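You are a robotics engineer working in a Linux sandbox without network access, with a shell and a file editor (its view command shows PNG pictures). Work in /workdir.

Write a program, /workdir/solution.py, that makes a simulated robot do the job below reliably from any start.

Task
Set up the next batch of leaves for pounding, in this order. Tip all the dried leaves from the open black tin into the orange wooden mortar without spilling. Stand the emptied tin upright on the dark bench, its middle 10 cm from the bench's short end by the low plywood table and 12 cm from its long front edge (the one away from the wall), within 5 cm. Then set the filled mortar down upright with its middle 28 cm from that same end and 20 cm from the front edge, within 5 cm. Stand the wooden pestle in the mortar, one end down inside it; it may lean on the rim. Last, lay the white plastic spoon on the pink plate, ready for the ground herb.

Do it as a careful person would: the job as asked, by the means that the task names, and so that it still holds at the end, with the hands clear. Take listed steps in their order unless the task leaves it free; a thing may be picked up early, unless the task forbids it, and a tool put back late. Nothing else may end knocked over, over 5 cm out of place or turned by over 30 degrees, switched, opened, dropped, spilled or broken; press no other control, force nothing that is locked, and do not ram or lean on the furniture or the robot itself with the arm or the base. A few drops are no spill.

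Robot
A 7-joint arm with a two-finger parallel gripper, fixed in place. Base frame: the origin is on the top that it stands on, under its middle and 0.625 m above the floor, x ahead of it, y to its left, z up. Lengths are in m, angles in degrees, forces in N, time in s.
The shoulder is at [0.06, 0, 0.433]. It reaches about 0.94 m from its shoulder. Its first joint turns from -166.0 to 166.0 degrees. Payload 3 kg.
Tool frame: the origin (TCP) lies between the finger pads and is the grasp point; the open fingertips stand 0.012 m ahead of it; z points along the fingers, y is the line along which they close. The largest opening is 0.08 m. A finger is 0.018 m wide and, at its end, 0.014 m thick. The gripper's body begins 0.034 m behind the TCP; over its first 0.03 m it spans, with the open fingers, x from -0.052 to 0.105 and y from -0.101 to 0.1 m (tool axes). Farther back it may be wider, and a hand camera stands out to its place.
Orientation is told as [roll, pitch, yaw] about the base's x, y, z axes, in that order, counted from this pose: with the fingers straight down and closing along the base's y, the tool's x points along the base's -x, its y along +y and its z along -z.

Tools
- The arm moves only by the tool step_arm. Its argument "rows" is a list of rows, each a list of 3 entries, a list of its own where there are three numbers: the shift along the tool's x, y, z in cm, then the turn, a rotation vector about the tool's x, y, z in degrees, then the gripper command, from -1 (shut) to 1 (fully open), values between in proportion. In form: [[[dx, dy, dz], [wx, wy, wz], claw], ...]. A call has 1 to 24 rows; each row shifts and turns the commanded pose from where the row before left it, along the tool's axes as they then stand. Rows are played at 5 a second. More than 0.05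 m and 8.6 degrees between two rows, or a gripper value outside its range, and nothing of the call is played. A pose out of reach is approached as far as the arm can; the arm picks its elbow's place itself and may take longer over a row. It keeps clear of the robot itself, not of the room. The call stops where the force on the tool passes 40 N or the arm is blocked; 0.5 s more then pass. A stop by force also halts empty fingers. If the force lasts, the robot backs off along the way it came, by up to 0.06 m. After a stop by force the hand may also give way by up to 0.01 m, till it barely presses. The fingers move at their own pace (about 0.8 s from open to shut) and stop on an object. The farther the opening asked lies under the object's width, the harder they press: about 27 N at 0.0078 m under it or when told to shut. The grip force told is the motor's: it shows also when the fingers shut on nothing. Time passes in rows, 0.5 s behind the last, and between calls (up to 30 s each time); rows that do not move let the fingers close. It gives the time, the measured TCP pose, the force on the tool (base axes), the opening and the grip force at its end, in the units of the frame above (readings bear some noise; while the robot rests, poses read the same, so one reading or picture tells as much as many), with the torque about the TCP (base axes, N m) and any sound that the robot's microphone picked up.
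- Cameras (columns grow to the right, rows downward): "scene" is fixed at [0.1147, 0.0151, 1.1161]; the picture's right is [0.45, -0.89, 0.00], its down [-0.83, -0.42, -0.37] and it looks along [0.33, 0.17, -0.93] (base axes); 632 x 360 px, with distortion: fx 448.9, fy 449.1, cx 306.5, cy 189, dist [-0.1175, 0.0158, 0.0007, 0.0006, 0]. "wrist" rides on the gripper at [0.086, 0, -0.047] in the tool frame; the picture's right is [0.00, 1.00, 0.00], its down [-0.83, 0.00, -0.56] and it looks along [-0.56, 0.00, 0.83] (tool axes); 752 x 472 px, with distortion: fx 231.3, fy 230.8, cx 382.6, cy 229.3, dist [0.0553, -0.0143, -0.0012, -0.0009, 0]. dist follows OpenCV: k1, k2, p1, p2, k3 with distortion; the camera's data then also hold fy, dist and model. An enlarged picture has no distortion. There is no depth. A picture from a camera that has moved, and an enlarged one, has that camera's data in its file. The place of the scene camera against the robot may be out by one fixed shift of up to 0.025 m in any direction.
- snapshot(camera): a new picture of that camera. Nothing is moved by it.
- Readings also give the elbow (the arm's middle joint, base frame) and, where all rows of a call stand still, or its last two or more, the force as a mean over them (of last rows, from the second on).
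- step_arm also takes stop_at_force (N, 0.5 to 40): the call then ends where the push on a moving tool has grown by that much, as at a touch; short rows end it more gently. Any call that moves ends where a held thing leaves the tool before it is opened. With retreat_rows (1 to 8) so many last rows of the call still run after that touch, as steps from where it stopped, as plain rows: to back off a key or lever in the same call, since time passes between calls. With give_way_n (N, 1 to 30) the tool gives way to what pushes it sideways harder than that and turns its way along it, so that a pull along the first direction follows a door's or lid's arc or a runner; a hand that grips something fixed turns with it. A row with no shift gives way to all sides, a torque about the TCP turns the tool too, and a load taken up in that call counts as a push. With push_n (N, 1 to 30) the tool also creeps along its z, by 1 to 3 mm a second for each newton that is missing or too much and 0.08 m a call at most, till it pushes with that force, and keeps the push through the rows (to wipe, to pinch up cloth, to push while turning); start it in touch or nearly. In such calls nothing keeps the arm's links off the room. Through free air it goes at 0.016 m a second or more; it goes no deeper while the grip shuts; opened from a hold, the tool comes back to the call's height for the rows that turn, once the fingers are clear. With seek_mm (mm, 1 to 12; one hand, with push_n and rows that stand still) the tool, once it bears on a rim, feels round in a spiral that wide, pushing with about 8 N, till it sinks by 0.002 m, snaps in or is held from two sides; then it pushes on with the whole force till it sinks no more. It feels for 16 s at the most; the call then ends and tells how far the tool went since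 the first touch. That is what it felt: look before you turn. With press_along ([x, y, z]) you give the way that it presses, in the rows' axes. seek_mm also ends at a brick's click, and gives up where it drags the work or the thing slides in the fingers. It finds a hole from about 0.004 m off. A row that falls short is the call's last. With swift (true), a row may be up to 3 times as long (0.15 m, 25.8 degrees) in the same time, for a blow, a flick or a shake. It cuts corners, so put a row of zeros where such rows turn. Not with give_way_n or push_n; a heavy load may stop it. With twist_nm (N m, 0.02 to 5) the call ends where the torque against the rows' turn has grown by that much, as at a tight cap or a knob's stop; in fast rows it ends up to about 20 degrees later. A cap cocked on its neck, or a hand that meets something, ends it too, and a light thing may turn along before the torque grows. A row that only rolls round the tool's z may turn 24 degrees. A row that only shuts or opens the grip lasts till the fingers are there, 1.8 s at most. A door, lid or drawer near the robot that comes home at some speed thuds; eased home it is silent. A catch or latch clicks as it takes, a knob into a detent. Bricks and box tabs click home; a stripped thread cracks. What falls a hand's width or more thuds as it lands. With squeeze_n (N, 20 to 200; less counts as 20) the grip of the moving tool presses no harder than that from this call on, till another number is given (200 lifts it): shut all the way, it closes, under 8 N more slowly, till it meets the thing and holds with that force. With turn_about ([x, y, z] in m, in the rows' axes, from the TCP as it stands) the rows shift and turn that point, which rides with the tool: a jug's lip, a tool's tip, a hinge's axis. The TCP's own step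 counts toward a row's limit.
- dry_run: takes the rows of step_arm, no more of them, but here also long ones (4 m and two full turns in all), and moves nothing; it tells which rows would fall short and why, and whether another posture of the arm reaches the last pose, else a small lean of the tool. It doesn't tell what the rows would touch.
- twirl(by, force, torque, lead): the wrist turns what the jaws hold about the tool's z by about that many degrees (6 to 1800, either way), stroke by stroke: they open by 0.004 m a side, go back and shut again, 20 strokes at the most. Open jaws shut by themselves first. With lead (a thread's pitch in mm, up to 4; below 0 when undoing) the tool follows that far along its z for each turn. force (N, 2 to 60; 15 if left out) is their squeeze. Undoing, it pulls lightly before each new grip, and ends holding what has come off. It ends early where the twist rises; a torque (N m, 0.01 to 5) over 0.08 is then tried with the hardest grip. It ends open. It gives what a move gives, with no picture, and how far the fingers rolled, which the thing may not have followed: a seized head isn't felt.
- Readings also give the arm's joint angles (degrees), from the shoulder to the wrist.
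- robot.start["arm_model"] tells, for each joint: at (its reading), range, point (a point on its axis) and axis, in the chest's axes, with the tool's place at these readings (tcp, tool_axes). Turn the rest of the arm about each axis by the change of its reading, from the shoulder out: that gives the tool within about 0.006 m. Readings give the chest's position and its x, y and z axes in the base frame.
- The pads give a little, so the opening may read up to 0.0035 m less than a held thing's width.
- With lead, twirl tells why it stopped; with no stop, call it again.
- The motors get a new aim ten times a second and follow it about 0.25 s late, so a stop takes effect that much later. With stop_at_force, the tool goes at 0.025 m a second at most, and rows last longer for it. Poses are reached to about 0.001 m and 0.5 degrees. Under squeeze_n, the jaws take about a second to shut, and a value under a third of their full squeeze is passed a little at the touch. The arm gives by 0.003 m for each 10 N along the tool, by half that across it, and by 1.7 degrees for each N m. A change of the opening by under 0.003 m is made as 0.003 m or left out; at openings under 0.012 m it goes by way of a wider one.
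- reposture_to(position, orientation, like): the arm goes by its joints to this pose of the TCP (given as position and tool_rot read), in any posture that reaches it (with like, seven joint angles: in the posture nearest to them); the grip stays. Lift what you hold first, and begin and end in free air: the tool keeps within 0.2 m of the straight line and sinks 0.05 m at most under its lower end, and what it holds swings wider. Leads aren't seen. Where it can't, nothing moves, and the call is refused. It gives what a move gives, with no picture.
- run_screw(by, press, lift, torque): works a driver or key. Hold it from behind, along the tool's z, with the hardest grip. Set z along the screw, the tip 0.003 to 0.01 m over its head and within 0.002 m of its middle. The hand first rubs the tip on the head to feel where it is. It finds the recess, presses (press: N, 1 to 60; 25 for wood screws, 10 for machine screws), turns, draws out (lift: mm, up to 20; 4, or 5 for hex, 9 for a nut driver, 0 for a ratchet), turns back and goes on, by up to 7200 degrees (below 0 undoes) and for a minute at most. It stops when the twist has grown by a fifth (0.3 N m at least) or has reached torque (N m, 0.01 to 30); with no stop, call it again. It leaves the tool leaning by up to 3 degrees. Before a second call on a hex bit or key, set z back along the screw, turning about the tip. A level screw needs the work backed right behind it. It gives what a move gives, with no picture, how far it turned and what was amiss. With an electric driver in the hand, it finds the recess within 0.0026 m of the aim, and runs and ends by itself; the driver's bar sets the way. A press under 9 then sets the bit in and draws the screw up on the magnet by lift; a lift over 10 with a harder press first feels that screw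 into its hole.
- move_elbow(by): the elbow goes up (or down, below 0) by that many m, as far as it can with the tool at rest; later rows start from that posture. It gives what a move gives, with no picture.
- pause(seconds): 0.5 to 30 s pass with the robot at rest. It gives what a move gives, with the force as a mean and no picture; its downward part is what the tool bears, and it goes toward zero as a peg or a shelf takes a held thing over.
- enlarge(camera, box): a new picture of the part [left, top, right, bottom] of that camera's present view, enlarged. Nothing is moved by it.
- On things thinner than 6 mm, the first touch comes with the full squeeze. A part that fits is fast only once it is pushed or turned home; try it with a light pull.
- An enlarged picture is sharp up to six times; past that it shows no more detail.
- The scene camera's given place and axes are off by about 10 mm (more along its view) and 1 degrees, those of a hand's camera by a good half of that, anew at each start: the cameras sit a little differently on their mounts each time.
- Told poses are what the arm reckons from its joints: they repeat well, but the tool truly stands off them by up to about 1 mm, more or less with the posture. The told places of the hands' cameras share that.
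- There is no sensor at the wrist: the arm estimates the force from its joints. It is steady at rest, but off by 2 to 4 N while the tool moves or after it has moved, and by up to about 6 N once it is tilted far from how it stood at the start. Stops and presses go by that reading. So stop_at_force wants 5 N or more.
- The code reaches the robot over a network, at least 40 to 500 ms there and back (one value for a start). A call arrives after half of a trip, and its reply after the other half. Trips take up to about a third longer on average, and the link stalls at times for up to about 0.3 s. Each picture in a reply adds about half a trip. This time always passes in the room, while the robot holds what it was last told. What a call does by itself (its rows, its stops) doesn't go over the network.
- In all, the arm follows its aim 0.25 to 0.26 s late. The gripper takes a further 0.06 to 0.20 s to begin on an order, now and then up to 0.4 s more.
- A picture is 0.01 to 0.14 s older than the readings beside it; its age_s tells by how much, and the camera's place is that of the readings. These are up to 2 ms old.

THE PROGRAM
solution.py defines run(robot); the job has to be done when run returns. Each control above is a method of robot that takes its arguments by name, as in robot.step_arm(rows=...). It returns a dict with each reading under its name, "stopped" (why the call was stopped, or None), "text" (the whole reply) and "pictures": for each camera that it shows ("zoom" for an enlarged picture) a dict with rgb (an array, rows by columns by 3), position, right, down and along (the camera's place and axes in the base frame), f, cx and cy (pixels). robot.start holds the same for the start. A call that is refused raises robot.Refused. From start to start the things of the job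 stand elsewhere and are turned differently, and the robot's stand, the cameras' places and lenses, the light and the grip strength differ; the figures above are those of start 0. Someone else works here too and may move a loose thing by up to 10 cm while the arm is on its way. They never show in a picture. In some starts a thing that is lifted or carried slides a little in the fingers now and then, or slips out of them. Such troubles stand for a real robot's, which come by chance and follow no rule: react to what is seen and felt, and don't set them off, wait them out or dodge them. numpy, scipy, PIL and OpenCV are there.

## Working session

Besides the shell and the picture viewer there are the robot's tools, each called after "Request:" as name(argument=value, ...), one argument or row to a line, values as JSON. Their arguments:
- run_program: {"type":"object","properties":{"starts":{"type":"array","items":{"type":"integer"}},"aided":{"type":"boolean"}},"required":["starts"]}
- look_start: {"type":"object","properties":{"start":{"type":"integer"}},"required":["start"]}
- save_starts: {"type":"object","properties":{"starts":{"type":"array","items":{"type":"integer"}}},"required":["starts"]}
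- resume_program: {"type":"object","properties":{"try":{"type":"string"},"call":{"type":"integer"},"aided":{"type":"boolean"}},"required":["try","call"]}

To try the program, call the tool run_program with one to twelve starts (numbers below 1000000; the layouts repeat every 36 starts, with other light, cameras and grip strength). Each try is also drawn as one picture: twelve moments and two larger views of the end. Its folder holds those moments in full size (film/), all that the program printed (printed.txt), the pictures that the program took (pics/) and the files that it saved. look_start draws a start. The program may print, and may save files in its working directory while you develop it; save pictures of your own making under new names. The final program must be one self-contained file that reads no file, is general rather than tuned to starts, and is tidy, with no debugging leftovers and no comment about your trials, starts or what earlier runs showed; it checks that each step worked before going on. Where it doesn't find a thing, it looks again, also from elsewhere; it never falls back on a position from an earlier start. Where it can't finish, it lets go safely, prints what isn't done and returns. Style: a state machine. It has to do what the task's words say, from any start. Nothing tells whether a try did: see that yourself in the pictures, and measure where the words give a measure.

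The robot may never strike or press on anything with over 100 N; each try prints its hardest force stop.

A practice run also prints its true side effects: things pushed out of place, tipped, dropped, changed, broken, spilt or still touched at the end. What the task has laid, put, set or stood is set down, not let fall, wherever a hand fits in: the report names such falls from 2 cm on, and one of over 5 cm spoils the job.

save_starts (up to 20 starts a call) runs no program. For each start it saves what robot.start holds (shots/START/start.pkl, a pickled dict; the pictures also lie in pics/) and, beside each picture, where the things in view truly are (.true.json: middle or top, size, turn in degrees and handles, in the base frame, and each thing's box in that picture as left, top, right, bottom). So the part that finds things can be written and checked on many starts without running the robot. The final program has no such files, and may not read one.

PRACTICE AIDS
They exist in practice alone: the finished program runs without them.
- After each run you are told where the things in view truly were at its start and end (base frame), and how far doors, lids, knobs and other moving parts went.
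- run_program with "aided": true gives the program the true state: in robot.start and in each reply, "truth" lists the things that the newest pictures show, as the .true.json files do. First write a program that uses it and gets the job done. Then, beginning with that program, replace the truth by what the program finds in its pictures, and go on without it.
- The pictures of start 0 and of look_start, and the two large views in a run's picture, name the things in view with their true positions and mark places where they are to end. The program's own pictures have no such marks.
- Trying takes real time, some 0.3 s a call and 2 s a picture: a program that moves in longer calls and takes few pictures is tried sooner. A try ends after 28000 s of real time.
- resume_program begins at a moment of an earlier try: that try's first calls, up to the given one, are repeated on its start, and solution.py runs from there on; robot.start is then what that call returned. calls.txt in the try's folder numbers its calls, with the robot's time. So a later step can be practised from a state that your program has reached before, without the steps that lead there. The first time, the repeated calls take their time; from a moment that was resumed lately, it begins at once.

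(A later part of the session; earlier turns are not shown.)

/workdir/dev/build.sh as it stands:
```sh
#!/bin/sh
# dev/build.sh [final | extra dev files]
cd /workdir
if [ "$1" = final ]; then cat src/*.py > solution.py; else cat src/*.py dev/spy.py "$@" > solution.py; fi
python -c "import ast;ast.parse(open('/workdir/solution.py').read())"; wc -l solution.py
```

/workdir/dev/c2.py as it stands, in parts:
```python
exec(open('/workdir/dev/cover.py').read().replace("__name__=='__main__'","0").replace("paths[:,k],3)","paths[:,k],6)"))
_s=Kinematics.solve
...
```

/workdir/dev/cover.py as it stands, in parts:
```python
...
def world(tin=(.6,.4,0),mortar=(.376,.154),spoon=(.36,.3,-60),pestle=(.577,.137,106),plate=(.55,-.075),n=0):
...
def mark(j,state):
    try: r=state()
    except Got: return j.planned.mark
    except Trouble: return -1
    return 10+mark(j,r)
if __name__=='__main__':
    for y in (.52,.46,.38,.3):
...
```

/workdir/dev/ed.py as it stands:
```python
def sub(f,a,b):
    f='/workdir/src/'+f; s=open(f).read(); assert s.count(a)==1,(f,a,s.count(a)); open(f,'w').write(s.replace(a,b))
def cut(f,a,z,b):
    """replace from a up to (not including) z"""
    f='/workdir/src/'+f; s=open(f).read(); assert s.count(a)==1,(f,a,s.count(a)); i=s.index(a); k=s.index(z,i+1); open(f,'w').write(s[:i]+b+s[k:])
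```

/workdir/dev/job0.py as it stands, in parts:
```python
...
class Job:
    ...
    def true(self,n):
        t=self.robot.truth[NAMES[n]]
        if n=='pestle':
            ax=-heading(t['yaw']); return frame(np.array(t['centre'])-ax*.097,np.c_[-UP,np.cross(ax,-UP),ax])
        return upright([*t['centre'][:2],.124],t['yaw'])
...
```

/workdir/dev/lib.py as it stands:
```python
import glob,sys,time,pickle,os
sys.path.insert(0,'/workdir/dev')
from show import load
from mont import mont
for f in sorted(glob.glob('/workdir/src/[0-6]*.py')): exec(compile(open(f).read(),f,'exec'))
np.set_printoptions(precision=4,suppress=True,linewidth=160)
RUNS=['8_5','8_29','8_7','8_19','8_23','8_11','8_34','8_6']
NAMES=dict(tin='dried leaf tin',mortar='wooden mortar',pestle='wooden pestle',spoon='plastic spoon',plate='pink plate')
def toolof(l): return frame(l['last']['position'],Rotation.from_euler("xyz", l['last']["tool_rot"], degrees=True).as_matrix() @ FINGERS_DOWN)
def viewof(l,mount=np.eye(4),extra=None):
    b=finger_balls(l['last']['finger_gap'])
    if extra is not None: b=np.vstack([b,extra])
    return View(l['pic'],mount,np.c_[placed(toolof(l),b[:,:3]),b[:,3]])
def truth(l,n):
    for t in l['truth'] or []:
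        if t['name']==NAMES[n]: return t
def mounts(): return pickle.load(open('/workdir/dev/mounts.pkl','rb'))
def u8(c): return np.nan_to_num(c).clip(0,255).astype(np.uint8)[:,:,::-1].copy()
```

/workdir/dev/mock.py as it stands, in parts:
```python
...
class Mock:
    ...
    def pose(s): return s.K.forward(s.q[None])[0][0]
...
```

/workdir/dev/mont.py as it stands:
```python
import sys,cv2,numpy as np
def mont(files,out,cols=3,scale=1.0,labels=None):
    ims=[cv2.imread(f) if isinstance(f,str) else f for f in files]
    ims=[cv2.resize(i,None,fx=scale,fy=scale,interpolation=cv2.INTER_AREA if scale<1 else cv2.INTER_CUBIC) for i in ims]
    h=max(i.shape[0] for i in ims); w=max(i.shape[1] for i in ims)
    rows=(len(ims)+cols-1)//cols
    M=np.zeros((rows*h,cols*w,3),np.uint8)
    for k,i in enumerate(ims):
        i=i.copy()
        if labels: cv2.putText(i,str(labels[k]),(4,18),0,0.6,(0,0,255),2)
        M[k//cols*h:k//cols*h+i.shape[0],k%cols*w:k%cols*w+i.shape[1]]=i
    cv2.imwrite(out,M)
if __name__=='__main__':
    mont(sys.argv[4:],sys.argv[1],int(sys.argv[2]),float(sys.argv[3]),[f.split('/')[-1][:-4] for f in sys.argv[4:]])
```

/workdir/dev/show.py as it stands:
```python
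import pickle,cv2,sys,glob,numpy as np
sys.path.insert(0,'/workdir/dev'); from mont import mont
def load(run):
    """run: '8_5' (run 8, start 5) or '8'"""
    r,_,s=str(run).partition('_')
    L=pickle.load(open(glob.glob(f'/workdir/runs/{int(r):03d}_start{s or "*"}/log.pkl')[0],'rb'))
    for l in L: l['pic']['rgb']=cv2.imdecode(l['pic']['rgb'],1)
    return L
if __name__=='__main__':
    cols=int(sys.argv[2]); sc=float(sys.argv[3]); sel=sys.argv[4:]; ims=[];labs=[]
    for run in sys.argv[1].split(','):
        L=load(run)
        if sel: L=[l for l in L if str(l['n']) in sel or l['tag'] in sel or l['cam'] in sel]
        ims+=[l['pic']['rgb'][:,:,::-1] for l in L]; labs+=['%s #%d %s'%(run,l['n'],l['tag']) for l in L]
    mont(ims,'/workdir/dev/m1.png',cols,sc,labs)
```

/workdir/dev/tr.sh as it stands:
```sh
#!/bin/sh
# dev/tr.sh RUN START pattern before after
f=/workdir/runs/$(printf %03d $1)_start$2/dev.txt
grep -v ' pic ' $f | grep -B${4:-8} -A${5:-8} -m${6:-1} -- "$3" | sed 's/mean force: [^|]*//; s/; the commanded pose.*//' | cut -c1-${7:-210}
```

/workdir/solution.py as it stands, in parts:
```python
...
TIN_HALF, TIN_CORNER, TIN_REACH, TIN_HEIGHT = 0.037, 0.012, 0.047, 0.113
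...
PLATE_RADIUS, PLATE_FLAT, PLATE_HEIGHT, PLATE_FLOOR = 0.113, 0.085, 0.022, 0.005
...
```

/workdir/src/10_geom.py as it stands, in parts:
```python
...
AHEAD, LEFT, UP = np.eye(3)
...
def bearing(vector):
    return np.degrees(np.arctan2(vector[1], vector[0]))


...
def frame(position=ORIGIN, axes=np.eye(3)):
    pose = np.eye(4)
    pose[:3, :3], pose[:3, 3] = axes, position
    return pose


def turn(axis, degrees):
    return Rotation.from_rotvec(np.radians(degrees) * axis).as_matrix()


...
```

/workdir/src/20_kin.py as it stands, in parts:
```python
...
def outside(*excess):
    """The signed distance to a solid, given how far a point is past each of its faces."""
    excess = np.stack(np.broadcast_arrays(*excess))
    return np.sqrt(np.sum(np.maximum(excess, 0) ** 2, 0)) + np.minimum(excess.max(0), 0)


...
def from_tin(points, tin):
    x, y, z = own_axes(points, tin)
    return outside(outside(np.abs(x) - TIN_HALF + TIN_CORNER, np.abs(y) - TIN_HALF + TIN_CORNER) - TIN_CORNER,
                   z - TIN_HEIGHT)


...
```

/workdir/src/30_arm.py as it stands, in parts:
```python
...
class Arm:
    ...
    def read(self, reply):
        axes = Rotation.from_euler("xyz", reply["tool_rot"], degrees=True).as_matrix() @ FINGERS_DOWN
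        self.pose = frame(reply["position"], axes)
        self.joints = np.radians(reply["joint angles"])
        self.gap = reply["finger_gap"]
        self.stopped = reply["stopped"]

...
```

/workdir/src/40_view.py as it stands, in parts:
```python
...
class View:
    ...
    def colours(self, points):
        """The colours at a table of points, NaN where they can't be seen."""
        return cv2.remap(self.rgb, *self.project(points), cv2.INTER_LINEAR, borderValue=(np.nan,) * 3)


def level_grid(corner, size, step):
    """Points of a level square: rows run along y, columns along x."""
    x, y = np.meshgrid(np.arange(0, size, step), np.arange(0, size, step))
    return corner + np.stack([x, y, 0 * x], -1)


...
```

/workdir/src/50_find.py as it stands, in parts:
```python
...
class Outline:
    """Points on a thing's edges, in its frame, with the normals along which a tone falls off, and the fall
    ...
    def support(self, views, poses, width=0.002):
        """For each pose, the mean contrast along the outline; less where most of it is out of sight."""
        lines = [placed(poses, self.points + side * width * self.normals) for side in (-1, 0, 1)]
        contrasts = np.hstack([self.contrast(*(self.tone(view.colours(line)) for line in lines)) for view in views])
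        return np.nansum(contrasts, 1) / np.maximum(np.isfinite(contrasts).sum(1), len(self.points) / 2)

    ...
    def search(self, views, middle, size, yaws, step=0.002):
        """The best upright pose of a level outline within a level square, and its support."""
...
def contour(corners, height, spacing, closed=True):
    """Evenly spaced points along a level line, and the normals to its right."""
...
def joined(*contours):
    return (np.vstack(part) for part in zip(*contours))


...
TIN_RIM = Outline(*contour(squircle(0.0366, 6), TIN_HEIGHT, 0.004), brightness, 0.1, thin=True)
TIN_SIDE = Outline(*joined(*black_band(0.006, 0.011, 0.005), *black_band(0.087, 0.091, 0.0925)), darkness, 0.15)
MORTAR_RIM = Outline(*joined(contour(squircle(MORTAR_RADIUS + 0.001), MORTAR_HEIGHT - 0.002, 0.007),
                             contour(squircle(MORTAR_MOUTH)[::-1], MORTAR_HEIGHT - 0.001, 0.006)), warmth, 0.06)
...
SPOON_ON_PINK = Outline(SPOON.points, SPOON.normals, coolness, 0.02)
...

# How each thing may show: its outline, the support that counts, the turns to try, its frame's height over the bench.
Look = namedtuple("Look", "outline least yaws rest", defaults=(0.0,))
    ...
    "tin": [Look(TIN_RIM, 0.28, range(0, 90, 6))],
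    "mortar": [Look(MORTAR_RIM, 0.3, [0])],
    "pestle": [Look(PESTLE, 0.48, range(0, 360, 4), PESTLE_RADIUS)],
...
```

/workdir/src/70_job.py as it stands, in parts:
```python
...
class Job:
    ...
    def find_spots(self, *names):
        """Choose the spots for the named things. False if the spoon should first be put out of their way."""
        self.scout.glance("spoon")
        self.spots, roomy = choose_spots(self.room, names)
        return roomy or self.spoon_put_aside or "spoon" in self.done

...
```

```bash
cd /workdir; cat > dev/c3.py <<'E'
exec(open('/workdir/dev/cover.py').read().replace("__name__=='__main__'","0"))
import json
def lay(n):
    T={}
    for f in glob.glob(f'/workdir/shots/{n}/pics/*.true.json')+glob.glob(f'/workdir/shots/{n}/*.true.json'):
        d=json.load(open(f)); d=d if isinstance(d,list) else d.get('things',d)
        for t in d: T[t['name']]=t
    g=lambda k,dflt=None:(*T[k]['centre'][:2],T[k]['yaw']) if k in T else dflt
    return g('dried leaf tin'),g('wooden mortar',(.376,.154,0))[:2],g('plastic spoon',(.36,.3,-60))
if __name__=='__main__':
  for n in range(36):
    t,m,s=lay(n)
    if t is None: print(n,'no tin'); continue
    j=world(tin=t,mortar=m,spoon=s,n=n); j.step='leaves'; a=j.find_spots('tin','mortar'); j.spoon_put_aside=True
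    print(n,t,m if m!=(.376,.154) else '',s,'' if a else 'ASIDE','%.2f'%mark(j,j.take_tin))
E
python dev/c3.py; dev/build.sh
```

```text
0 (0.433, 0.366, -26.0)  (0.325, 0.301, -84.0)  0.88
1 (0.618, 0.407, -151.0)  (0.36, 0.295, -43.0)  0.88
2 (0.412, 0.426, -170.0)  (0.35, 0.319, 36.0)  0.88
3 (0.434, 0.452, -160.0)  (0.346, 0.324, -63.0)  0.88
4 (0.538, 0.365, -120.0)  (0.374, 0.303, -42.0)  0.88
5 (0.539, 0.431, -79.0)  (0.421, 0.475, 89.0)  0.88
6 (0.467, 0.53, 76.0)  (0.414, 0.31, 72.0)  0.63
7 (0.64, 0.436, -116.0)  (0.437, 0.343, -92.0)  0.87
8 (0.545, 0.383, -70.0)  (0.355, 0.275, 3.0)  0.88
9 (0.713, 0.362, 79.0)  (0.386, 0.293, -49.0)  0.88
10 (0.672, 0.479, -36.0)  (0.358, 0.315, -120.0)  0.56
11 (0.731, 0.374, 128.0)  (0.418, 0.311, -90.0)  11.00
12 (0.612, 0.421, -143.0)  (0.369, 0.303, -110.0)  0.88
13 (0.451, 0.354, -176.0)  (0.36, 0.312, -81.0)  0.88
14 (0.547, 0.375, 159.0)  (0.399, 0.3, 112.0)  0.88
15 (0.604, 0.462, -160.0)  (0.365, 0.322, 29.0)  0.88
16 (0.441, 0.447, 157.0)  (0.357, 0.288, -143.0)  0.88
17 (0.644, 0.495, -168.0)  (0.391, 0.28, 180.0)  0.88
18 (0.692, 0.507, -163.0)  (0.389, 0.3, -117.0)  0.88
19 (0.645, 0.472, -6.0) (0.455, 0.17) (0.393, 0.302, -38.0)  0.88
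20 (0.644, 0.359, -53.0)  (0.323, 0.304, 71.0)  0.88
21 (0.525, 0.494, -55.0)  (0.384, 0.314, 86.0)  0.88
22 (0.395, 0.481, 37.0)  (0.366, 0.32, 171.0)  0.88
23 (0.55, 0.31, 180.0)  (0.348, 0.349, -43.0)  11.00
24 (0.728, 0.361, 58.0)  (0.376, 0.308, -136.0)  0.88
25 (0.69, 0.389, -27.0)  (0.369, 0.3, -21.0)  0.88
26 (0.683, 0.468, 25.0) (0.45, 0.153) (0.382, 0.308, 53.0)  0.88
27 (0.592, 0.372, -55.0)  (0.311, 0.302, 93.0)  0.88
28 (0.693, 0.354, 176.0)  (0.365, 0.274, 11.0)  0.88
29 (0.328, 0.348, 0.0)  (0.391, 0.28, 180.0)  0.88
30 (0.431, 0.493, -57.0)  (0.374, 0.314, -97.0)  0.88
31 (0.608, 0.396, 70.0)  (0.384, 0.326, 151.0)  0.61
32 (0.501, 0.452, 7.0)  (0.345, 0.33, 124.0)  0.88
33 (0.484, 0.49, -92.0)  (0.384, 0.299, 61.0)  0.88
34 (0.644, 0.328, 176.0)  (0.43, 0.358, -101.0)  0.88
35 (0.694, 0.459, 49.0)  (0.36, 0.277, -7.0)  0.34
1498 solution.py
```

Request:
run_program(
  starts=[46,47,59,71,67,42,51,62],
  aided=true,
)

```text
start 46: the program ran to its end; ended at 297 s after 146 calls; force stops 0; side effects: none; picture: runs/012_start46/film.png
truly, at the start (base frame, m): dried leaf tin middle [0.672, 0.479, 0.181], turned -36.0 degrees; wooden mortar middle [0.376, 0.154, 0.181], turned 180.0 degrees; bench front strip top [0.88, 0.445, 0.124], turned 180.0 degrees; wooden pestle middle [0.577, 0.137, 0.141], turned -74.0 degrees; mortar top [0.376, 0.154, 0.151], turned 180.0 degrees; plastic spoon middle [0.358, 0.315, 0.126], turned -120.0 degrees; pink plate middle [0.55, -0.075, 0.136], turned 173.0 degrees
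truly, at the end (base frame, m): dried leaf tin middle [0.354, 0.455, 0.181], turned 110.0 degrees; wooden mortar middle [0.536, 0.376, 0.18], turned 149.0 degrees; bench front strip top [0.88, 0.445, 0.124], turned 180.0 degrees; wooden pestle middle [0.562, 0.355, 0.241], turned 144.0 degrees; plastic spoon middle [0.558, -0.046, 0.131], turned 25.0 degrees; pink plate middle [0.55, -0.075, 0.136], turned 173.0 degrees; lid middle [0.77, 0.21, 0.134], turned 180.0 degrees
truly, parts that move: sealer jaw turns from 15 (shut) to 0 (open) degrees: 14.7 at the start, 14.7 to 14.7 on the way, 14.7 at the end; scale power key slides from 0 (shut) to 1 (open) mm: -0 at the start, -0 to -0 on the way, -0 at the end; scale tare key slides from 0 (shut) to 1 (open) mm: -0 at the start, -0 to -0 on the way, -0 at the end; sealer power key slides from 0 (shut) to 2 (open) mm: -0 at the start, -0 to -0 on the way, -0 at the end
The job is done.

start 47: the program ran to its end; ended at 358 s after 168 calls; force stops 0; side effects: none; picture: runs/012_start47/film.png
truly, at the start (base frame, m): dried leaf tin middle [0.731, 0.374, 0.181], turned 128.0 degrees; wooden mortar middle [0.376, 0.154, 0.181], turned 180.0 degrees; bench front strip top [0.88, 0.445, 0.124], turned 180.0 degrees; wooden pestle middle [0.577, 0.137, 0.141], turned -74.0 degrees; mortar top [0.376, 0.154, 0.151], turned 180.0 degrees; plastic spoon middle [0.418, 0.311, 0.126], turned -90.0 degrees; pink plate middle [0.55, -0.075, 0.136], turned 173.0 degrees
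truly, at the end (base frame, m): dried leaf tin middle [0.352, 0.453, 0.181], turned 160.0 degrees; wooden mortar middle [0.539, 0.383, 0.18], turned 148.0 degrees; bench front strip top [0.88, 0.445, 0.124], turned 180.0 degrees; wooden pestle middle [0.564, 0.362, 0.24], turned 144.0 degrees; plastic spoon middle [0.537, -0.063, 0.131], turned 25.0 degrees; pink plate middle [0.55, -0.075, 0.136], turned 173.0 degrees; lid middle [0.77, 0.21, 0.134], turned 180.0 degrees
truly, parts that move: scale tare key slides from 0 (shut) to 1 (open) mm: -0 at the start, -0 to -0 on the way, -0 at the end; sealer power key slides from 0 (shut) to 2 (open) mm: -0 at the start, -0 to -0 on the way, -0 at the end; sealer jaw turns from 15 (shut) to 0 (open) degrees: 14.7 at the start, 14.7 to 14.7 on the way, 14.7 at the end; scale power key slides from 0 (shut) to 1 (open) mm: -0 at the start, -0 to -0 on the way, -0 at the end
The job is done.

start 59: the program ran to its end; ended at 375 s after 182 calls; force stops 0; side effects: none; picture: runs/012_start59/film.png
truly, at the start (base frame, m): dried leaf tin middle [0.55, 0.31, 0.181], turned -180.0 degrees; wooden mortar middle [0.376, 0.154, 0.181], turned -180.0 degrees; bench front strip top [0.88, 0.445, 0.124], turned -180.0 degrees; wooden pestle middle [0.577, 0.137, 0.141], turned -74.0 degrees; mortar top [0.376, 0.154, 0.151], turned -180.0 degrees; plastic spoon middle [0.348, 0.349, 0.126], turned -43.0 degrees; pink plate middle [0.55, -0.075, 0.136], turned 173.0 degrees; scale tare key middle [0.399, 0.053, 0.137], slid to -0.0 (shut 0.0, open 0.001); sealer power key middle [0.298, 0.082, 0.145], slid to -0.0 (shut 0.0, open 0.002); sealer jaw middle [0.351, 0.044, 0.135], turned to 14.7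 degrees (shut 15.0, open 0.0); pocket scale middle [0.42, 0.032, 0.132], turned -173.0 degrees; heat sealer middle [0.319, 0.052, 0.135], turned -66.0 degrees; filter bag pack middle [0.396, -0.072, 0.129], turned 168.0 degrees
truly, at the end (base frame, m): dried leaf tin middle [0.344, 0.457, 0.181], turned 160.0 degrees; wooden mortar middle [0.534, 0.375, 0.18], turned 149.0 degrees; wooden pestle middle [0.55, 0.347, 0.24], turned 121.0 degrees; mortar top [0.534, 0.375, 0.15], turned 149.0 degrees; plastic spoon middle [0.551, -0.062, 0.131], turned -5.0 degrees; pink plate middle [0.551, -0.075, 0.136], turned 173.0 degrees; scale power key middle [0.435, 0.058, 0.137], slid to -0.0 (shut 0.0, open 0.001); lid middle [0.77, 0.21, 0.134], turned -180.0 degrees; scale tare key middle [0.399, 0.053, 0.137], slid to -0.0 (shut 0.0, open 0.001); sealer power key middle [0.298, 0.082, 0.145], slid to -0.0 (shut 0.0, open 0.002)
truly, parts that move: scale tare key slides from 0 (shut) to 1 (open) mm: -0 at the start, -0 to -0 on the way, -0 at the end; sealer power key slides from 0 (shut) to 2 (open) mm: -0 at the start, -0 to -0 on the way, -0 at the end; sealer jaw turns from 15 (shut) to 0 (open) degrees: 14.7 at the start, 14.7 to 14.7 on the way, 14.7 at the end; scale power key slides from 0 (shut) to 1 (open) mm: -0 at the start, -0 to -0 on the way, -0 at the end
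fetch_tin: the tin is not where it was
The job is done.

start 71: the program ran to its end; ended at 294 s after 146 calls; force stops 0; side effects: none; picture: runs/012_start71/film.png
truly, at the start (base frame, m): dried leaf tin middle [0.694, 0.459, 0.181], turned 49.0 degrees; wooden mortar middle [0.376, 0.154, 0.181], turned 180.0 degrees; bench front strip top [0.88, 0.445, 0.124], turned 180.0 degrees; wooden pestle middle [0.577, 0.137, 0.141], turned -74.0 degrees; mortar top [0.376, 0.154, 0.151], turned 180.0 degrees; plastic spoon middle [0.36, 0.277, 0.126], turned -7.0 degrees; pink plate middle [0.55, -0.075, 0.136], turned 173.0 degrees
truly, at the end (base frame, m): dried leaf tin middle [0.351, 0.453, 0.181], turned -160.0 degrees; wooden mortar middle [0.534, 0.374, 0.18], turned 147.0 degrees; bench front strip top [0.88, 0.445, 0.124], turned 180.0 degrees; wooden pestle middle [0.559, 0.357, 0.236], turned 161.0 degrees; mortar top [0.534, 0.374, 0.15], turned 147.0 degrees; plastic spoon middle [0.55, -0.062, 0.131], turned 175.0 degrees; pink plate middle [0.55, -0.075, 0.136], turned 173.0 degrees; lid middle [0.77, 0.21, 0.134], turned 180.0 degrees
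truly, parts that move: sealer jaw turns from 15 (shut) to 0 (open) degrees: 14.7 at the start, 14.7 to 14.7 on the way, 14.7 at the end; scale power key slides from 0 (shut) to 1 (open) mm: -0 at the start, -0 to -0 on the way, -0 at the end; scale tare key slides from 0 (shut) to 1 (open) mm: -0 at the start, -0 to -0 on the way, -0 at the end; sealer power key slides from 0 (shut) to 2 (open) mm: -0 at the start, -0 to -0 on the way, -0 at the end
The job is done.

start 67: the program ran to its end; ended at 235 s after 128 calls; force stops 0; side effects: none; picture: runs/012_start67/film.png
truly, at the start (base frame, m): dried leaf tin middle [0.608, 0.396, 0.181], turned 70.0 degrees; wooden mortar middle [0.376, 0.154, 0.181], turned 180.0 degrees; bench front strip top [0.88, 0.445, 0.124], turned 180.0 degrees; wooden pestle middle [0.577, 0.137, 0.141], turned -74.0 degrees; plastic spoon middle [0.384, 0.326, 0.126], turned 151.0 degrees; pink plate middle [0.55, -0.075, 0.136], turned 173.0 degrees; filter bag pack middle [0.396, -0.072, 0.129], turned 168.0 degrees; sealer jaw middle [0.351, 0.043, 0.135], turned to 14.7 degrees (shut 15.0, open 0.0); heat sealer middle [0.319, 0.052, 0.135], turned -66.0 degrees; pocket scale middle [0.42, 0.032, 0.132], turned -173.0 degrees
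truly, at the end (base frame, m): dried leaf tin middle [0.357, 0.462, 0.181], turned -180.0 degrees; wooden mortar middle [0.375, 0.155, 0.181], turned -167.0 degrees; bench front strip top [0.88, 0.445, 0.124], turned 180.0 degrees; wooden pestle middle [0.577, 0.137, 0.141], turned -74.0 degrees; mortar top [0.375, 0.155, 0.151], turned -167.0 degrees; plastic spoon middle [0.384, 0.326, 0.126], turned 151.0 degrees; pink plate middle [0.55, -0.075, 0.136], turned 173.0 degrees; scale power key middle [0.435, 0.058, 0.137], slid to -0.0 (shut 0.0, open 0.001); scale tare key middle [0.399, 0.053, 0.137], slid to -0.0 (shut 0.0, open 0.001); sealer jaw middle [0.351, 0.043, 0.135], turned to 14.7 degrees (shut 15.0, open 0.0); heat sealer middle [0.319, 0.052, 0.135], turned -66.0 degrees; pocket scale middle [0.42, 0.032, 0.132], turned -173.0 degrees; filter bag pack middle [0.396, -0.072, 0.129], turned 168.0 degrees
truly, parts that move: sealer jaw turns from 15 (shut) to 0 (open) degrees: 14.7 at the start, 14.7 to 14.7 on the way, 14.7 at the end; scale power key slides from 0 (shut) to 1 (open) mm: -0 at the start, -0 to -0 on the way, -0 at the end; scale tare key slides from 0 (shut) to 1 (open) mm: -0 at the start, -0 to -0 on the way, -0 at the end; sealer power key slides from 0 (shut) to 2 (open) mm: -0 at the start, -0 to -0 on the way, -0 at the end
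set_mortar: there is something under the mortar
set_mortar: there is something under the mortar
set_mortar: there is something under the mortar
put_back: there is something under the mortar
put_back: there is something under the mortar
put_back: there is something under the mortar
put_back: there is something under the mortar
put_back: there is something under the mortar
put_back: there is something under the mortar
Not done: set the mortar at its place; stand the pestle in the mortar; lay the spoon on the plate

start 42: the program ran to its end; ended at 316 s after 145 calls; force stops 0; side effects: none; picture: runs/012_start42/film.png
truly, at the start (base frame, m): dried leaf tin middle [0.467, 0.53, 0.181], turned 76.0 degrees; wooden mortar middle [0.376, 0.154, 0.181], turned 180.0 degrees; bench front strip top [0.88, 0.445, 0.124], turned 180.0 degrees; wooden pestle middle [0.577, 0.137, 0.141], turned -74.0 degrees; mortar top [0.376, 0.154, 0.151], turned 180.0 degrees; plastic spoon middle [0.414, 0.31, 0.126], turned 72.0 degrees; pink plate middle [0.55, -0.075, 0.136], turned 173.0 degrees
truly, at the end (base frame, m): dried leaf tin middle [0.351, 0.454, 0.181], turned -160.0 degrees; wooden mortar middle [0.534, 0.375, 0.18], turned 149.0 degrees; bench front strip top [0.88, 0.445, 0.124], turned 180.0 degrees; wooden pestle middle [0.557, 0.355, 0.238], turned 143.0 degrees; mortar top [0.534, 0.375, 0.15], turned 149.0 degrees; plastic spoon middle [0.551, -0.062, 0.131], turned -37.0 degrees; pink plate middle [0.551, -0.075, 0.136], turned 173.0 degrees; lid middle [0.77, 0.21, 0.134], turned 180.0 degrees
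truly, parts that move: scale power key slides from 0 (shut) to 1 (open) mm: -0 at the start, -0 to -0 on the way, -0 at the end; scale tare key slides from 0 (shut) to 1 (open) mm: -0 at the start, -0 to -0 on the way, -0 at the end; sealer jaw turns from 15 (shut) to 0 (open) degrees: 14.7 at the start, 14.7 to 14.7 on the way, 14.7 at the end; sealer power key slides from 0 (shut) to 2 (open) mm: -0 at the start, -0 to -0 on the way, -0 at the end
The job is done.

start 51: the program ran to its end; ended at 519 s after 324 calls; force stops 0; side effects: tin full tipped; picture: runs/012_start51/film.png
truly, at the start (base frame, m): dried leaf tin middle [0.604, 0.462, 0.181], turned -160.0 degrees; wooden mortar middle [0.376, 0.154, 0.181], turned 180.0 degrees; bench front strip top [0.88, 0.445, 0.124], turned 180.0 degrees; wooden pestle middle [0.577, 0.137, 0.141], turned -74.0 degrees; mortar top [0.376, 0.154, 0.151], turned 180.0 degrees; plastic spoon middle [0.365, 0.322, 0.126], turned 29.0 degrees; pink plate middle [0.55, -0.075, 0.136], turned 173.0 degrees
truly, at the end (base frame, m): dried leaf tin middle [0.461, 0.416, 0.161], turned -109.0 degrees; wooden mortar middle [0.376, 0.154, 0.181], turned 180.0 degrees; bench front strip top [0.88, 0.445, 0.124], turned 180.0 degrees; wooden pestle middle [0.577, 0.137, 0.141], turned -74.0 degrees; plastic spoon middle [0.365, 0.322, 0.126], turned 29.0 degrees; pink plate middle [0.55, -0.075, 0.136], turned 173.0 degrees
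truly, parts that move: scale power key slides from 0 (shut) to 1 (open) mm: -0 at the start, -0 to -0 on the way, -0 at the end; scale tare key slides from 0 (shut) to 1 (open) mm: -0 at the start, -0 to -0 on the way, -0 at the end; sealer power key slides from 0 (shut) to 2 (open) mm: -0 at the start, -0 to -0 on the way, -0 at the end; sealer jaw turns from 15 (shut) to 0 (open) degrees: 14.7 at the start, 14.7 to 14.7 on the way, 14.7 at the end
stand_tin: the arm was stopped: stopped in row 16: the held thing left the tool; the commanded pose is now the measured one
take_tin: the tin was not found
take_tin: the tin was not found
take_tin: the tin was not found
take_tin: the tin was not found
take_tin: the tin was not found
take_tin: the tin was not found
take_tin: the tin was not found
take_tin: the tin was not found
Not done: tip the leaves into the mortar; stand the tin at its place; set the mortar at its place; stand the pestle in the mortar; lay the spoon on the plate

start 62: the program ran to its end; ended at 296 s after 144 calls; force stops 0; side effects: none; picture: runs/012_start62/film.png
truly, at the start (base frame, m): dried leaf tin middle [0.683, 0.468, 0.181], turned 25.0 degrees; wooden mortar middle [0.45, 0.153, 0.181], turned -94.0 degrees; bench front strip top [0.88, 0.445, 0.124], turned -180.0 degrees; wooden pestle middle [0.577, 0.137, 0.141], turned -74.0 degrees; mortar top [0.45, 0.153, 0.151], turned -94.0 degrees; plastic spoon middle [0.382, 0.308, 0.126], turned 53.0 degrees; pink plate middle [0.55, -0.075, 0.136], turned 173.0 degrees; stacked drawstring tea bag middle [0.732, -0.09, 0.204], turned 178.0 degrees; scale power key middle [0.435, 0.058, 0.137], slid to -0.0 (shut 0.0, open 0.001); pocket scale middle [0.42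, 0.032, 0.132], turned -173.0 degrees; stacked drawstring tea bag middle [0.728, -0.134, 0.202], turned 177.0 degrees; scale tare key middle [0.399, 0.053, 0.137], slid to -0.0 (shut 0.0, open 0.001); filter bag pack middle [0.396, -0.072, 0.129], turned 168.0 degrees; stacked drawstring tea bag middle [0.733, -0.058, 0.18], turned 177.0 degrees; sealer jaw middle [0.351, 0.044, 0.135], turned to 14.7 degrees (shut 15.0, open 0.0); stacked drawstring tea bag middle [0.728, -0.133, 0.179], turned 177.0 degrees
truly, at the end (base frame, m): dried leaf tin middle [0.352, 0.454, 0.181], turned 70.0 degrees; wooden mortar middle [0.534, 0.375, 0.18], turned -120.0 degrees; bench front strip top [0.88, 0.445, 0.124], turned -180.0 degrees; wooden pestle middle [0.56, 0.354, 0.241], turned 141.0 degrees; plastic spoon middle [0.547, -0.061, 0.131], turned 175.0 degrees; pink plate middle [0.551, -0.075, 0.136], turned 173.0 degrees; lid middle [0.77, 0.21, 0.134], turned -180.0 degrees
truly, parts that move: scale power key slides from 0 (shut) to 1 (open) mm: -0 at the start, -0 to -0 on the way, -0 at the end; scale tare key slides from 0 (shut) to 1 (open) mm: -0 at the start, -0 to -0 on the way, -0 at the end; sealer jaw turns from 15 (shut) to 0 (open) degrees: 14.7 at the start, 14.7 to 14.7 on the way, 14.7 at the end; sealer power key slides from 0 (shut) to 2 (open) mm: -0 at the start, -0 to -0 on the way, -0 at the end
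The job is done.
```

```bash
cd /workdir
grep -v ' pic \|play' runs/012_start67/dev.txt | sed -n '/take_mortar.pick_up.set_gap/,/set_mortar: there/p' | sed 's/mean force: [^|]*//; s/; the commanded pose.*//; s/ q\[[^]]*\]//' | cut -c1-170 | tail -11;  grep -h '!!\|follow_' runs/012_start67/dev.txt | cut -c1-170 | head -20; echo;  grep -v ' pic \|play' runs/012_start51/dev.txt | sed -n '/#40 /,/left the tool/p' | sed 's/mean force: [^|]*//; s/; the commanded pose.*//; s/ q\[[^]]*\]//' | cut -c1-170; grep -h '!!' runs/012_start51/dev.txt | cut -c1-170 | head; dev/tr.sh 12 59 "not where" 4 1;  grep -h -A1 'take_spoon.pick_up.touch_down' runs/012_*/dev.txt | grep '> touch' | awk '{printf $3" "}'
```

```text
   #75 take_mortar.pick_up step12 t159 p[0.4115, 0.1954, 0.2082] F[2.0, 0.1, 2.4] gap 0.0499/0 
   #76 take_mortar.pick_up.set_gap step2 t161 p[0.4114, 0.1946, 0.2091] F[1.0, -1.6, 4.1] gap 0.0128/45 
   !! #77 wooden mortar [0.377, 0.156, 0.181] -> [0.374, 0.156, 0.2] yaw 178.0 tilt 2 rel [-0.    0.05  0.06] was [-0.     0.051  0.029]
   #77 take_mortar.pick_up step4 t162 p[0.4099, 0.195, 0.257] F[2.3, -0.6, -5.0] gap 0.0118/45 
   !! #78 wooden mortar [0.374, 0.156, 0.2] -> [0.532, 0.375, 0.195] yaw 130.0 tilt 1 rel [-0.     0.048  0.066] was [-0.    0.05  0.06]
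   #78 set_mortar.carry step12 t166 p[0.5852, 0.3749, 0.2569] F[-1.0, -1.2, -2.7] gap 0.0118/45 
   #79 set_mortar.set_down.touch_down step2 t167 p[0.5862, 0.3747, 0.2409] F[-0.9, -1.3, 6.1] gap 0.0118/46 
   #80 set_mortar.set_down.touch_down step14 t168 p[0.5867, 0.3748, 0.241] F[1.6, -1.0, -0.2] gap 0.0118/44 stopped in row 3: the force on the tool changed by as much as 
   #81 set_mortar.set_down.touch_down step14 t170 p[0.5864, 0.3748, 0.2412] F[0.6, -1.2, -0.5] gap 0.0118/45 stopped in row 3: the force on the tool changed by as much as
  > touch_down 33.5 mm
set_mortar: there is something under the mortar
   !! #47 dried leaf tin [0.445, 0.115, 0.324] -> [0.457, 0.106, 0.316] yaw -150.0 tilt 56 rel [ 0.018 -0.     0.034] was [ 0.017 -0.     0.031]
  > follow_tin d[-4.7  0.   3.2] a4
  > follow_tin d[0.4 0.  0.4] a1
  > follow_tin d[-0.6  0.   1. ] a1
  > follow_tin d[0.9 0.  1.5] a1
   !! #77 wooden mortar [0.377, 0.156, 0.181] -> [0.374, 0.156, 0.2] yaw 178.0 tilt 2 rel [-0.    0.05  0.06] was [-0.     0.051  0.029]
   !! #78 wooden mortar [0.374, 0.156, 0.2] -> [0.532, 0.375, 0.195] yaw 130.0 tilt 1 rel [-0.     0.048  0.066] was [-0.    0.05  0.06]
   !! #88 wooden mortar [0.531, 0.374, 0.18] -> [0.535, 0.369, 0.186] yaw 100.0 tilt 8 rel [0.002 0.042 0.076] was [0.    0.05  0.066]
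   !! #89 wooden mortar [0.535, 0.369, 0.186] -> [0.532, 0.374, 0.18] yaw 100.0 tilt 0 rel [0.    0.051 0.069] was [0.002 0.042 0.076]

   #40 take_tin.pick_up step14 t80 p[0.612, 0.4433, 0.2088] F[2.2, -1.8, -2.8] gap 0.0799/0 
   #41 take_tin.pick_up.set_gap step2 t81 p[0.6117, 0.4434, 0.2087] F[3.2, -2.2, -2.5] gap 0.0734/35 
   #43 take_tin.pick_up step9 t84 p[0.6117, 0.4436, 0.3493] F[2.5, -2.4, -5.2] gap 0.0734/35 
   #44 pour.bring_to_mortar step23 t89 p[0.4405, 0.1084, 0.3444] F[-1.8, 0.4, -5.0] gap 0.0734/35 
  > follow_tin d[-0.7  0.   1. ] a2
  > search MORTAR_RIM (0.3789 0.1531 0.124 y-0) s0.47
   #46 pour.tilt step10 t94 p[0.4165, 0.1338, 0.311] F[-1.7, 0.9, -3.9] gap 0.0734/36 
  > follow_tin d[-0.8  0.   0.2] a0
   #48 pour.tilt step24 t100 p[0.3764, 0.1736, 0.3053] F[-0.3, -0.4, -5.1] gap 0.0734/35 
   #49 pour.tilt step3 t102 p[0.3734, 0.1774, 0.3029] F[-0.4, -0.3, -6.7] gap 0.0734/35 
   #50 pour paus t103 p[0.3734, 0.1773, 0.3029] F[-0.3, -0.3, -6.4] gap 0.0734/35 
   #51 pour.tilt step23 t108 p[0.4441, 0.1054, 0.3513] F[0.2, -1.5, -5.2] gap 0.0734/35 
  > follow_tin d[ 1.7  0.  -1.7] a2
   !! #53 dried leaf tin [0.424, 0.105, 0.324] -> [0.461, 0.416, 0.161] yaw -109.0 tilt 90 rel [0.208 0.003 0.012] was [0.015 0.001 0.031]
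   #53 stand_tin.carry step16 t114 p[0.3772, 0.4508, 0.3484] F[0.6, -1.8, -3.0] gap 0.0000/11 heard: thud | stopped in row 16: the held thing left the tool
   !! #53 dried leaf tin [0.424, 0.105, 0.324] -> [0.461, 0.416, 0.161] yaw -109.0 tilt 90 rel [0.208 0.003 0.012] was [0.015 0.001 0.031]
  > settle TIN_RIM d1.2 a0 s0.74
   #36 fetch_tin.pick_up step24 t77 p[0.5758, 0.3094, 0.2958] F[-1.4, -1.1, 0.6] gap 0.0800/0 q[28, 25, 2, 103, 7, 66, -154] 
   #37 fetch_tin.pick_up step6 t79 p[0.5759, 0.3088, 0.2695] F[-0.8, -0.6, 1.0] gap 0.0800/0 q[27, 27, 2, 104, 7, 63, -155] 
  > settle TIN_RIM d1.5 a1 s0.11
fetch_tin: the tin is not where it was
  > play n12 ok12 best 1.00
-0.2 0.6 1.2 1.5 0.4 0.7 
```

```bash
cd /workdir; python - <<'E'
import sys; sys.path.insert(0,'dev')
from show import load; from mont import mont
L=[l for l in load('12_51') if 40<=l['n']<=60][:6]
mont([l['pic']['rgb'][:,:,::-1] for l in L],'/workdir/dev/m1.png',3,.55,['#%d %s'%(l['n'],l['tag'][:25]) for l in L])
E
```

```text
(no output)
```

View /workdir/dev/m1.png

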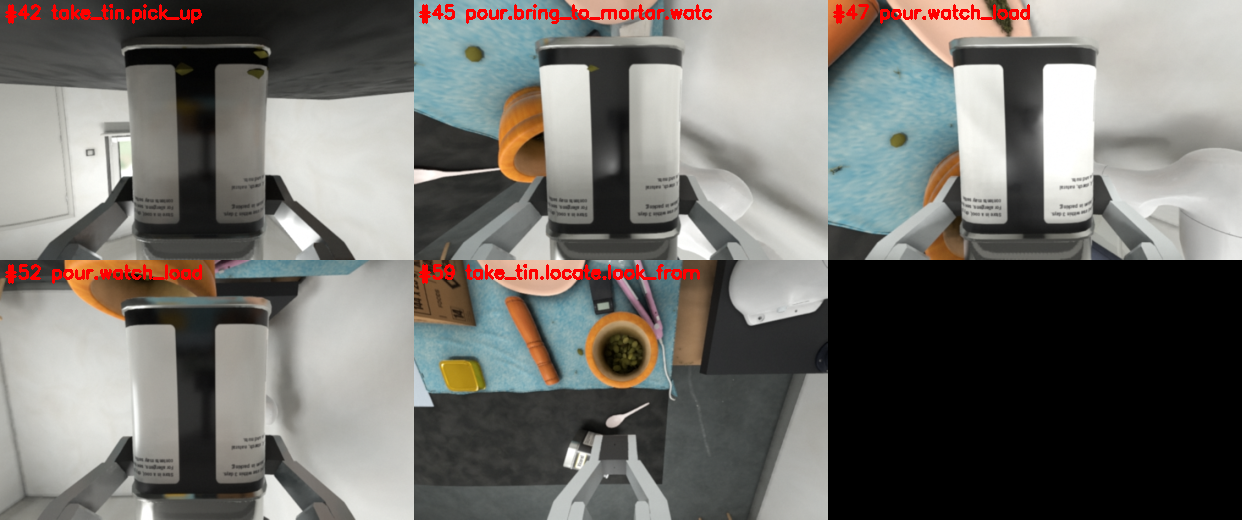

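```bash
cd /workdir; python - <<'E'
exec(open('dev/lib.py').read())
L=[l for l in load('12_51') if l['n']>58]
t=truth(L[1],'tin'); print(t)
ims=[];labs=[]
for l in L[:10]:
    v=viewof(l,l['mount']); g=level_grid(np.array([.461-.12,.416-.12,.124+.074]),.24,.001)
    ims.append(u8(v.colours(g))[::-1]); labs.append('#%d'%l['n'])
mont(ims,'/workdir/dev/m1.png',5,1,labs)
E
python - <<'E'
import sys; sys.path.insert(0,'/workdir/dev')
from show import load; from mont import mont
ims=[];labs=[]
for r in ['12_46','12_47','12_59','12_71','12_67','12_42','12_62','11_37','11_38','11_39']:
    for l in load(r):
        if l['tag'].endswith('_tin.pick_up'): ims.append(l['pic']['rgb'][40:470,200:570,::-1][::-1,::-1]); labs.append(r)
mont(ims,'/workdir/dev/m2.png',6,.5,labs)
E
```

```text
{'name': 'dried leaf tin', 'centre': [0.461, 0.416, 0.161], 'size': [0.074, 0.074, 0.113], 'yaw': -109.0, 'tilt': 90, 'foot_top_z': [0.124, 0.198]}
```

View /workdir/dev/m1.png

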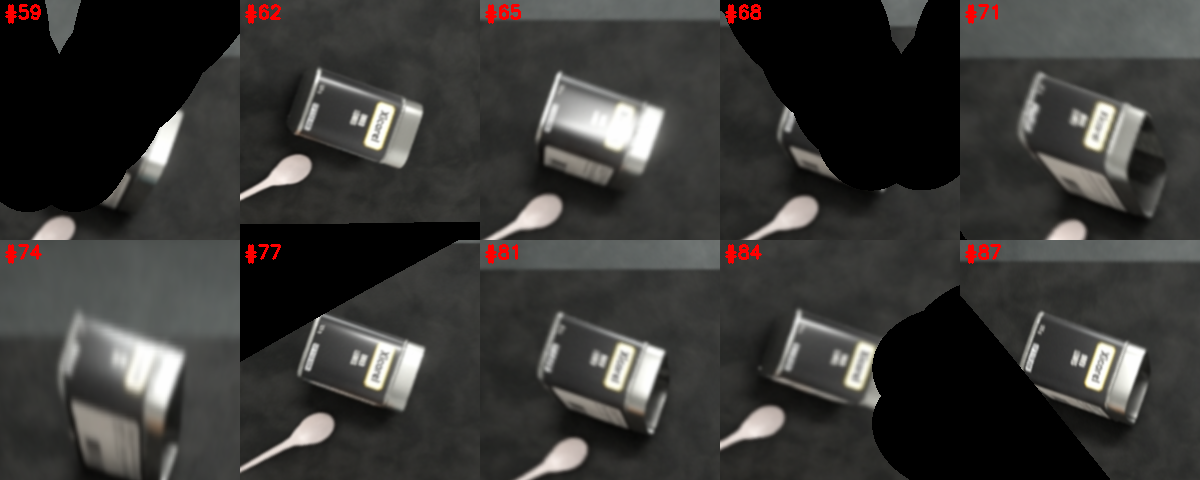

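View /workdir/dev/m2.png

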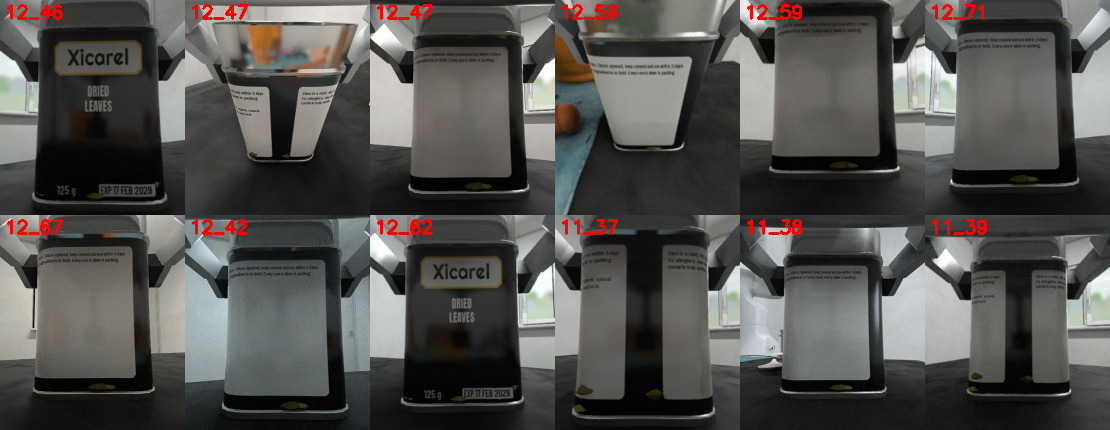

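```bash
cd /workdir; python - <<'E'
exec(open('/workdir/dev/ed.py').read())
sub('50_find.py','''MORTAR_RIM = Outline(''','''FALLEN_TIN = Outline(*joined(contour([(0.0565, -0.026), (0.0565, 0.026)], 0.071, 0.006, closed=False),
                             contour([(0.0355, 0.028), (0.0355, -0.028)], 0.074, 0.004, closed=False),
                             contour([(0.038, -0.035), (0.055, -0.035)], 0.063, 0.002, closed=False),
                             contour([(0.055, 0.035), (0.038, 0.035)], 0.063, 0.002, closed=False),
                             contour([(-0.0525, -0.028), (-0.0525, 0.028)], 0.074, 0.005, closed=False),
                             contour([(-0.0565, 0.028), (-0.0565, -0.028)], 0.074, 0.005, closed=False)), brightness, 0.2)
MORTAR_RIM = Outline(''')
cut('50_find.py','# How each thing may show','    "mortar": [','''# How each thing may show: its outline, the support that counts, the turns to try, the outline's height over
# the bench, and the thing's frame in the outline's.
Look = namedtuple("Look", "outline least yaws rest inside", defaults=(0.0, np.eye(4)))
ON_ITS_SIDE = frame([-TIN_HEIGHT / 2, 0, TIN_HALF], turn(LEFT, 90))
LAID_SPOON = Look(SPOON_ON_PINK, 0.55, range(0, 360, 5), PLATE_FLOOR)
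LOOKS = {
    "tin": [Look(TIN_RIM, 0.28, range(0, 90, 6)), Look(FALLEN_TIN, 0.5, range(0, 360, 5), inside=ON_ITS_SIDE)],
''')
sub('20_kin.py','''    return outside(outside(np.abs(x) - TIN_HALF + TIN_CORNER, np.abs(y) - TIN_HALF + TIN_CORNER) - TIN_CORNER,
                   z - TIN_HEIGHT)''','''    across = outside(np.abs(x) - TIN_HALF + TIN_CORNER, np.abs(y) - TIN_HALF + TIN_CORNER) - TIN_CORNER
    return outside(across, z - TIN_HEIGHT, -z)''')
E
cat > dev/f1.py <<'E'
exec(open('/workdir/dev/lib.py').read())
def sh(p): return '(%.4f %.4f y%.0f)'%(*p[:2,3],bearing(p[:3,0]))
L=[l for l in load('12_51') if l['n']>58]
for l in L[:10]:
    v=viewof(l,l['mount']); t0=time.time(); p,s=FALLEN_TIN.search([v],np.array([.6,.185,l['bench'][2,3]]),.9,range(0,360,5)); print(l['n'],sh(p),'%.2f'%s,'%.1fs'%(time.time()-t0))
for r in ['12_46','12_47','12_59','11_37','11_38','11_39']:
    out=[]
    for l in load(r):
        if 'look_from' in l['tag']:
            b=l['bench'][2,3] if l['bench'] is not None else .124; m=load.__dict__.setdefault(r,load(r)[-1]['mount'])
            p,s=FALLEN_TIN.search([viewof(l,m)],np.array([.6,.185,b]),.9,range(0,360,5)); out.append((s,l['n'],sh(p)))
    print(r,[('%.2f'%s,n,p) for s,n,p in sorted(out)[::-1][:3]])
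for r in ['12_47','12_59']:
    for l in load(r):
        if 'fetch_tin' in l['tag'] and 'still' in l['tag']:
            v=viewof(l,l['mount']); p=l['places']['tin']
            print(r,l['n'],'cam',(v.pose[:3,3]-p[:3,3])@p[:3,:3],TIN_SIDE.support([v],np.array([p@frame(d) for d in ([0,0,0],[.01,0,0],[-.01,0,0],[0,.006,0],[0,-.01,0],[0,.03,0],[.04,0,0])])))
E
python dev/f1.py
```

```text
59 (0.4093 0.2610 y120) 0.32 0.7s
62 (0.4615 0.4168 y-21) 0.72 0.7s
65 (0.4626 0.4172 y-20) 0.62 0.6s
68 (0.4248 0.2773 y117) 0.31 0.6s
71 (0.4629 0.4202 y-21) 0.60 0.7s
74 (0.4600 0.4055 y-18) 0.38 0.7s
77 (0.4623 0.4182 y-22) 0.76 0.6s
81 (0.4627 0.4185 y-21) 0.68 0.6s
84 (0.4280 0.3949 y-110) 0.49 0.6s
87 (0.4620 0.4175 y-21) 0.79 0.6s
12_46 [('0.51', 28, '(0.6313 0.4300 y54)'), ('0.47', 118, '(0.3450 0.4644 y-70)'), ('0.45', 111, '(0.3383 0.4678 y20)')]
12_47 [('0.49', 140, '(0.3427 0.4445 y-23)'), ('0.48', 15, '(0.7603 0.3841 y129)'), ('0.47', 107, '(0.4961 0.3495 y-4)')]
12_59 [('0.54', 153, '(0.3490 0.4628 y-110)'), ('0.49', 179, '(0.4325 0.4176 y-22)'), ('0.45', 15, '(0.3445 0.3190 y28)')]
11_37 []
11_38 []
11_39 []
12_47 36 cam [-0.119   0.0032  0.3131] [-0.0545  0.07    0.2275  0.0248 -0.0044  0.0515  0.3518]
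12_47 39 cam [-0.1183  0.0045  0.1731] [-0.0251  0.0659  0.2413  0.2908  0.3144  0.1836  0.1056]
12_59 35 cam [-0.1206  0.0013  0.2993] [-0.2607  0.0391 -0.1471 -0.0463  0.1275  0.1064  0.4126]
12_59 38 cam [-0.1214  0.0026  0.1584] [ 0.079   0.0597 -0.0369  0.4962  0.2679  0.1954 -0.3522]
12_59 49 cam [-0.1206  0.0017  0.2991] [-0.251   0.0765 -0.1188 -0.0844  0.0373  0.0902  0.418 ]
```

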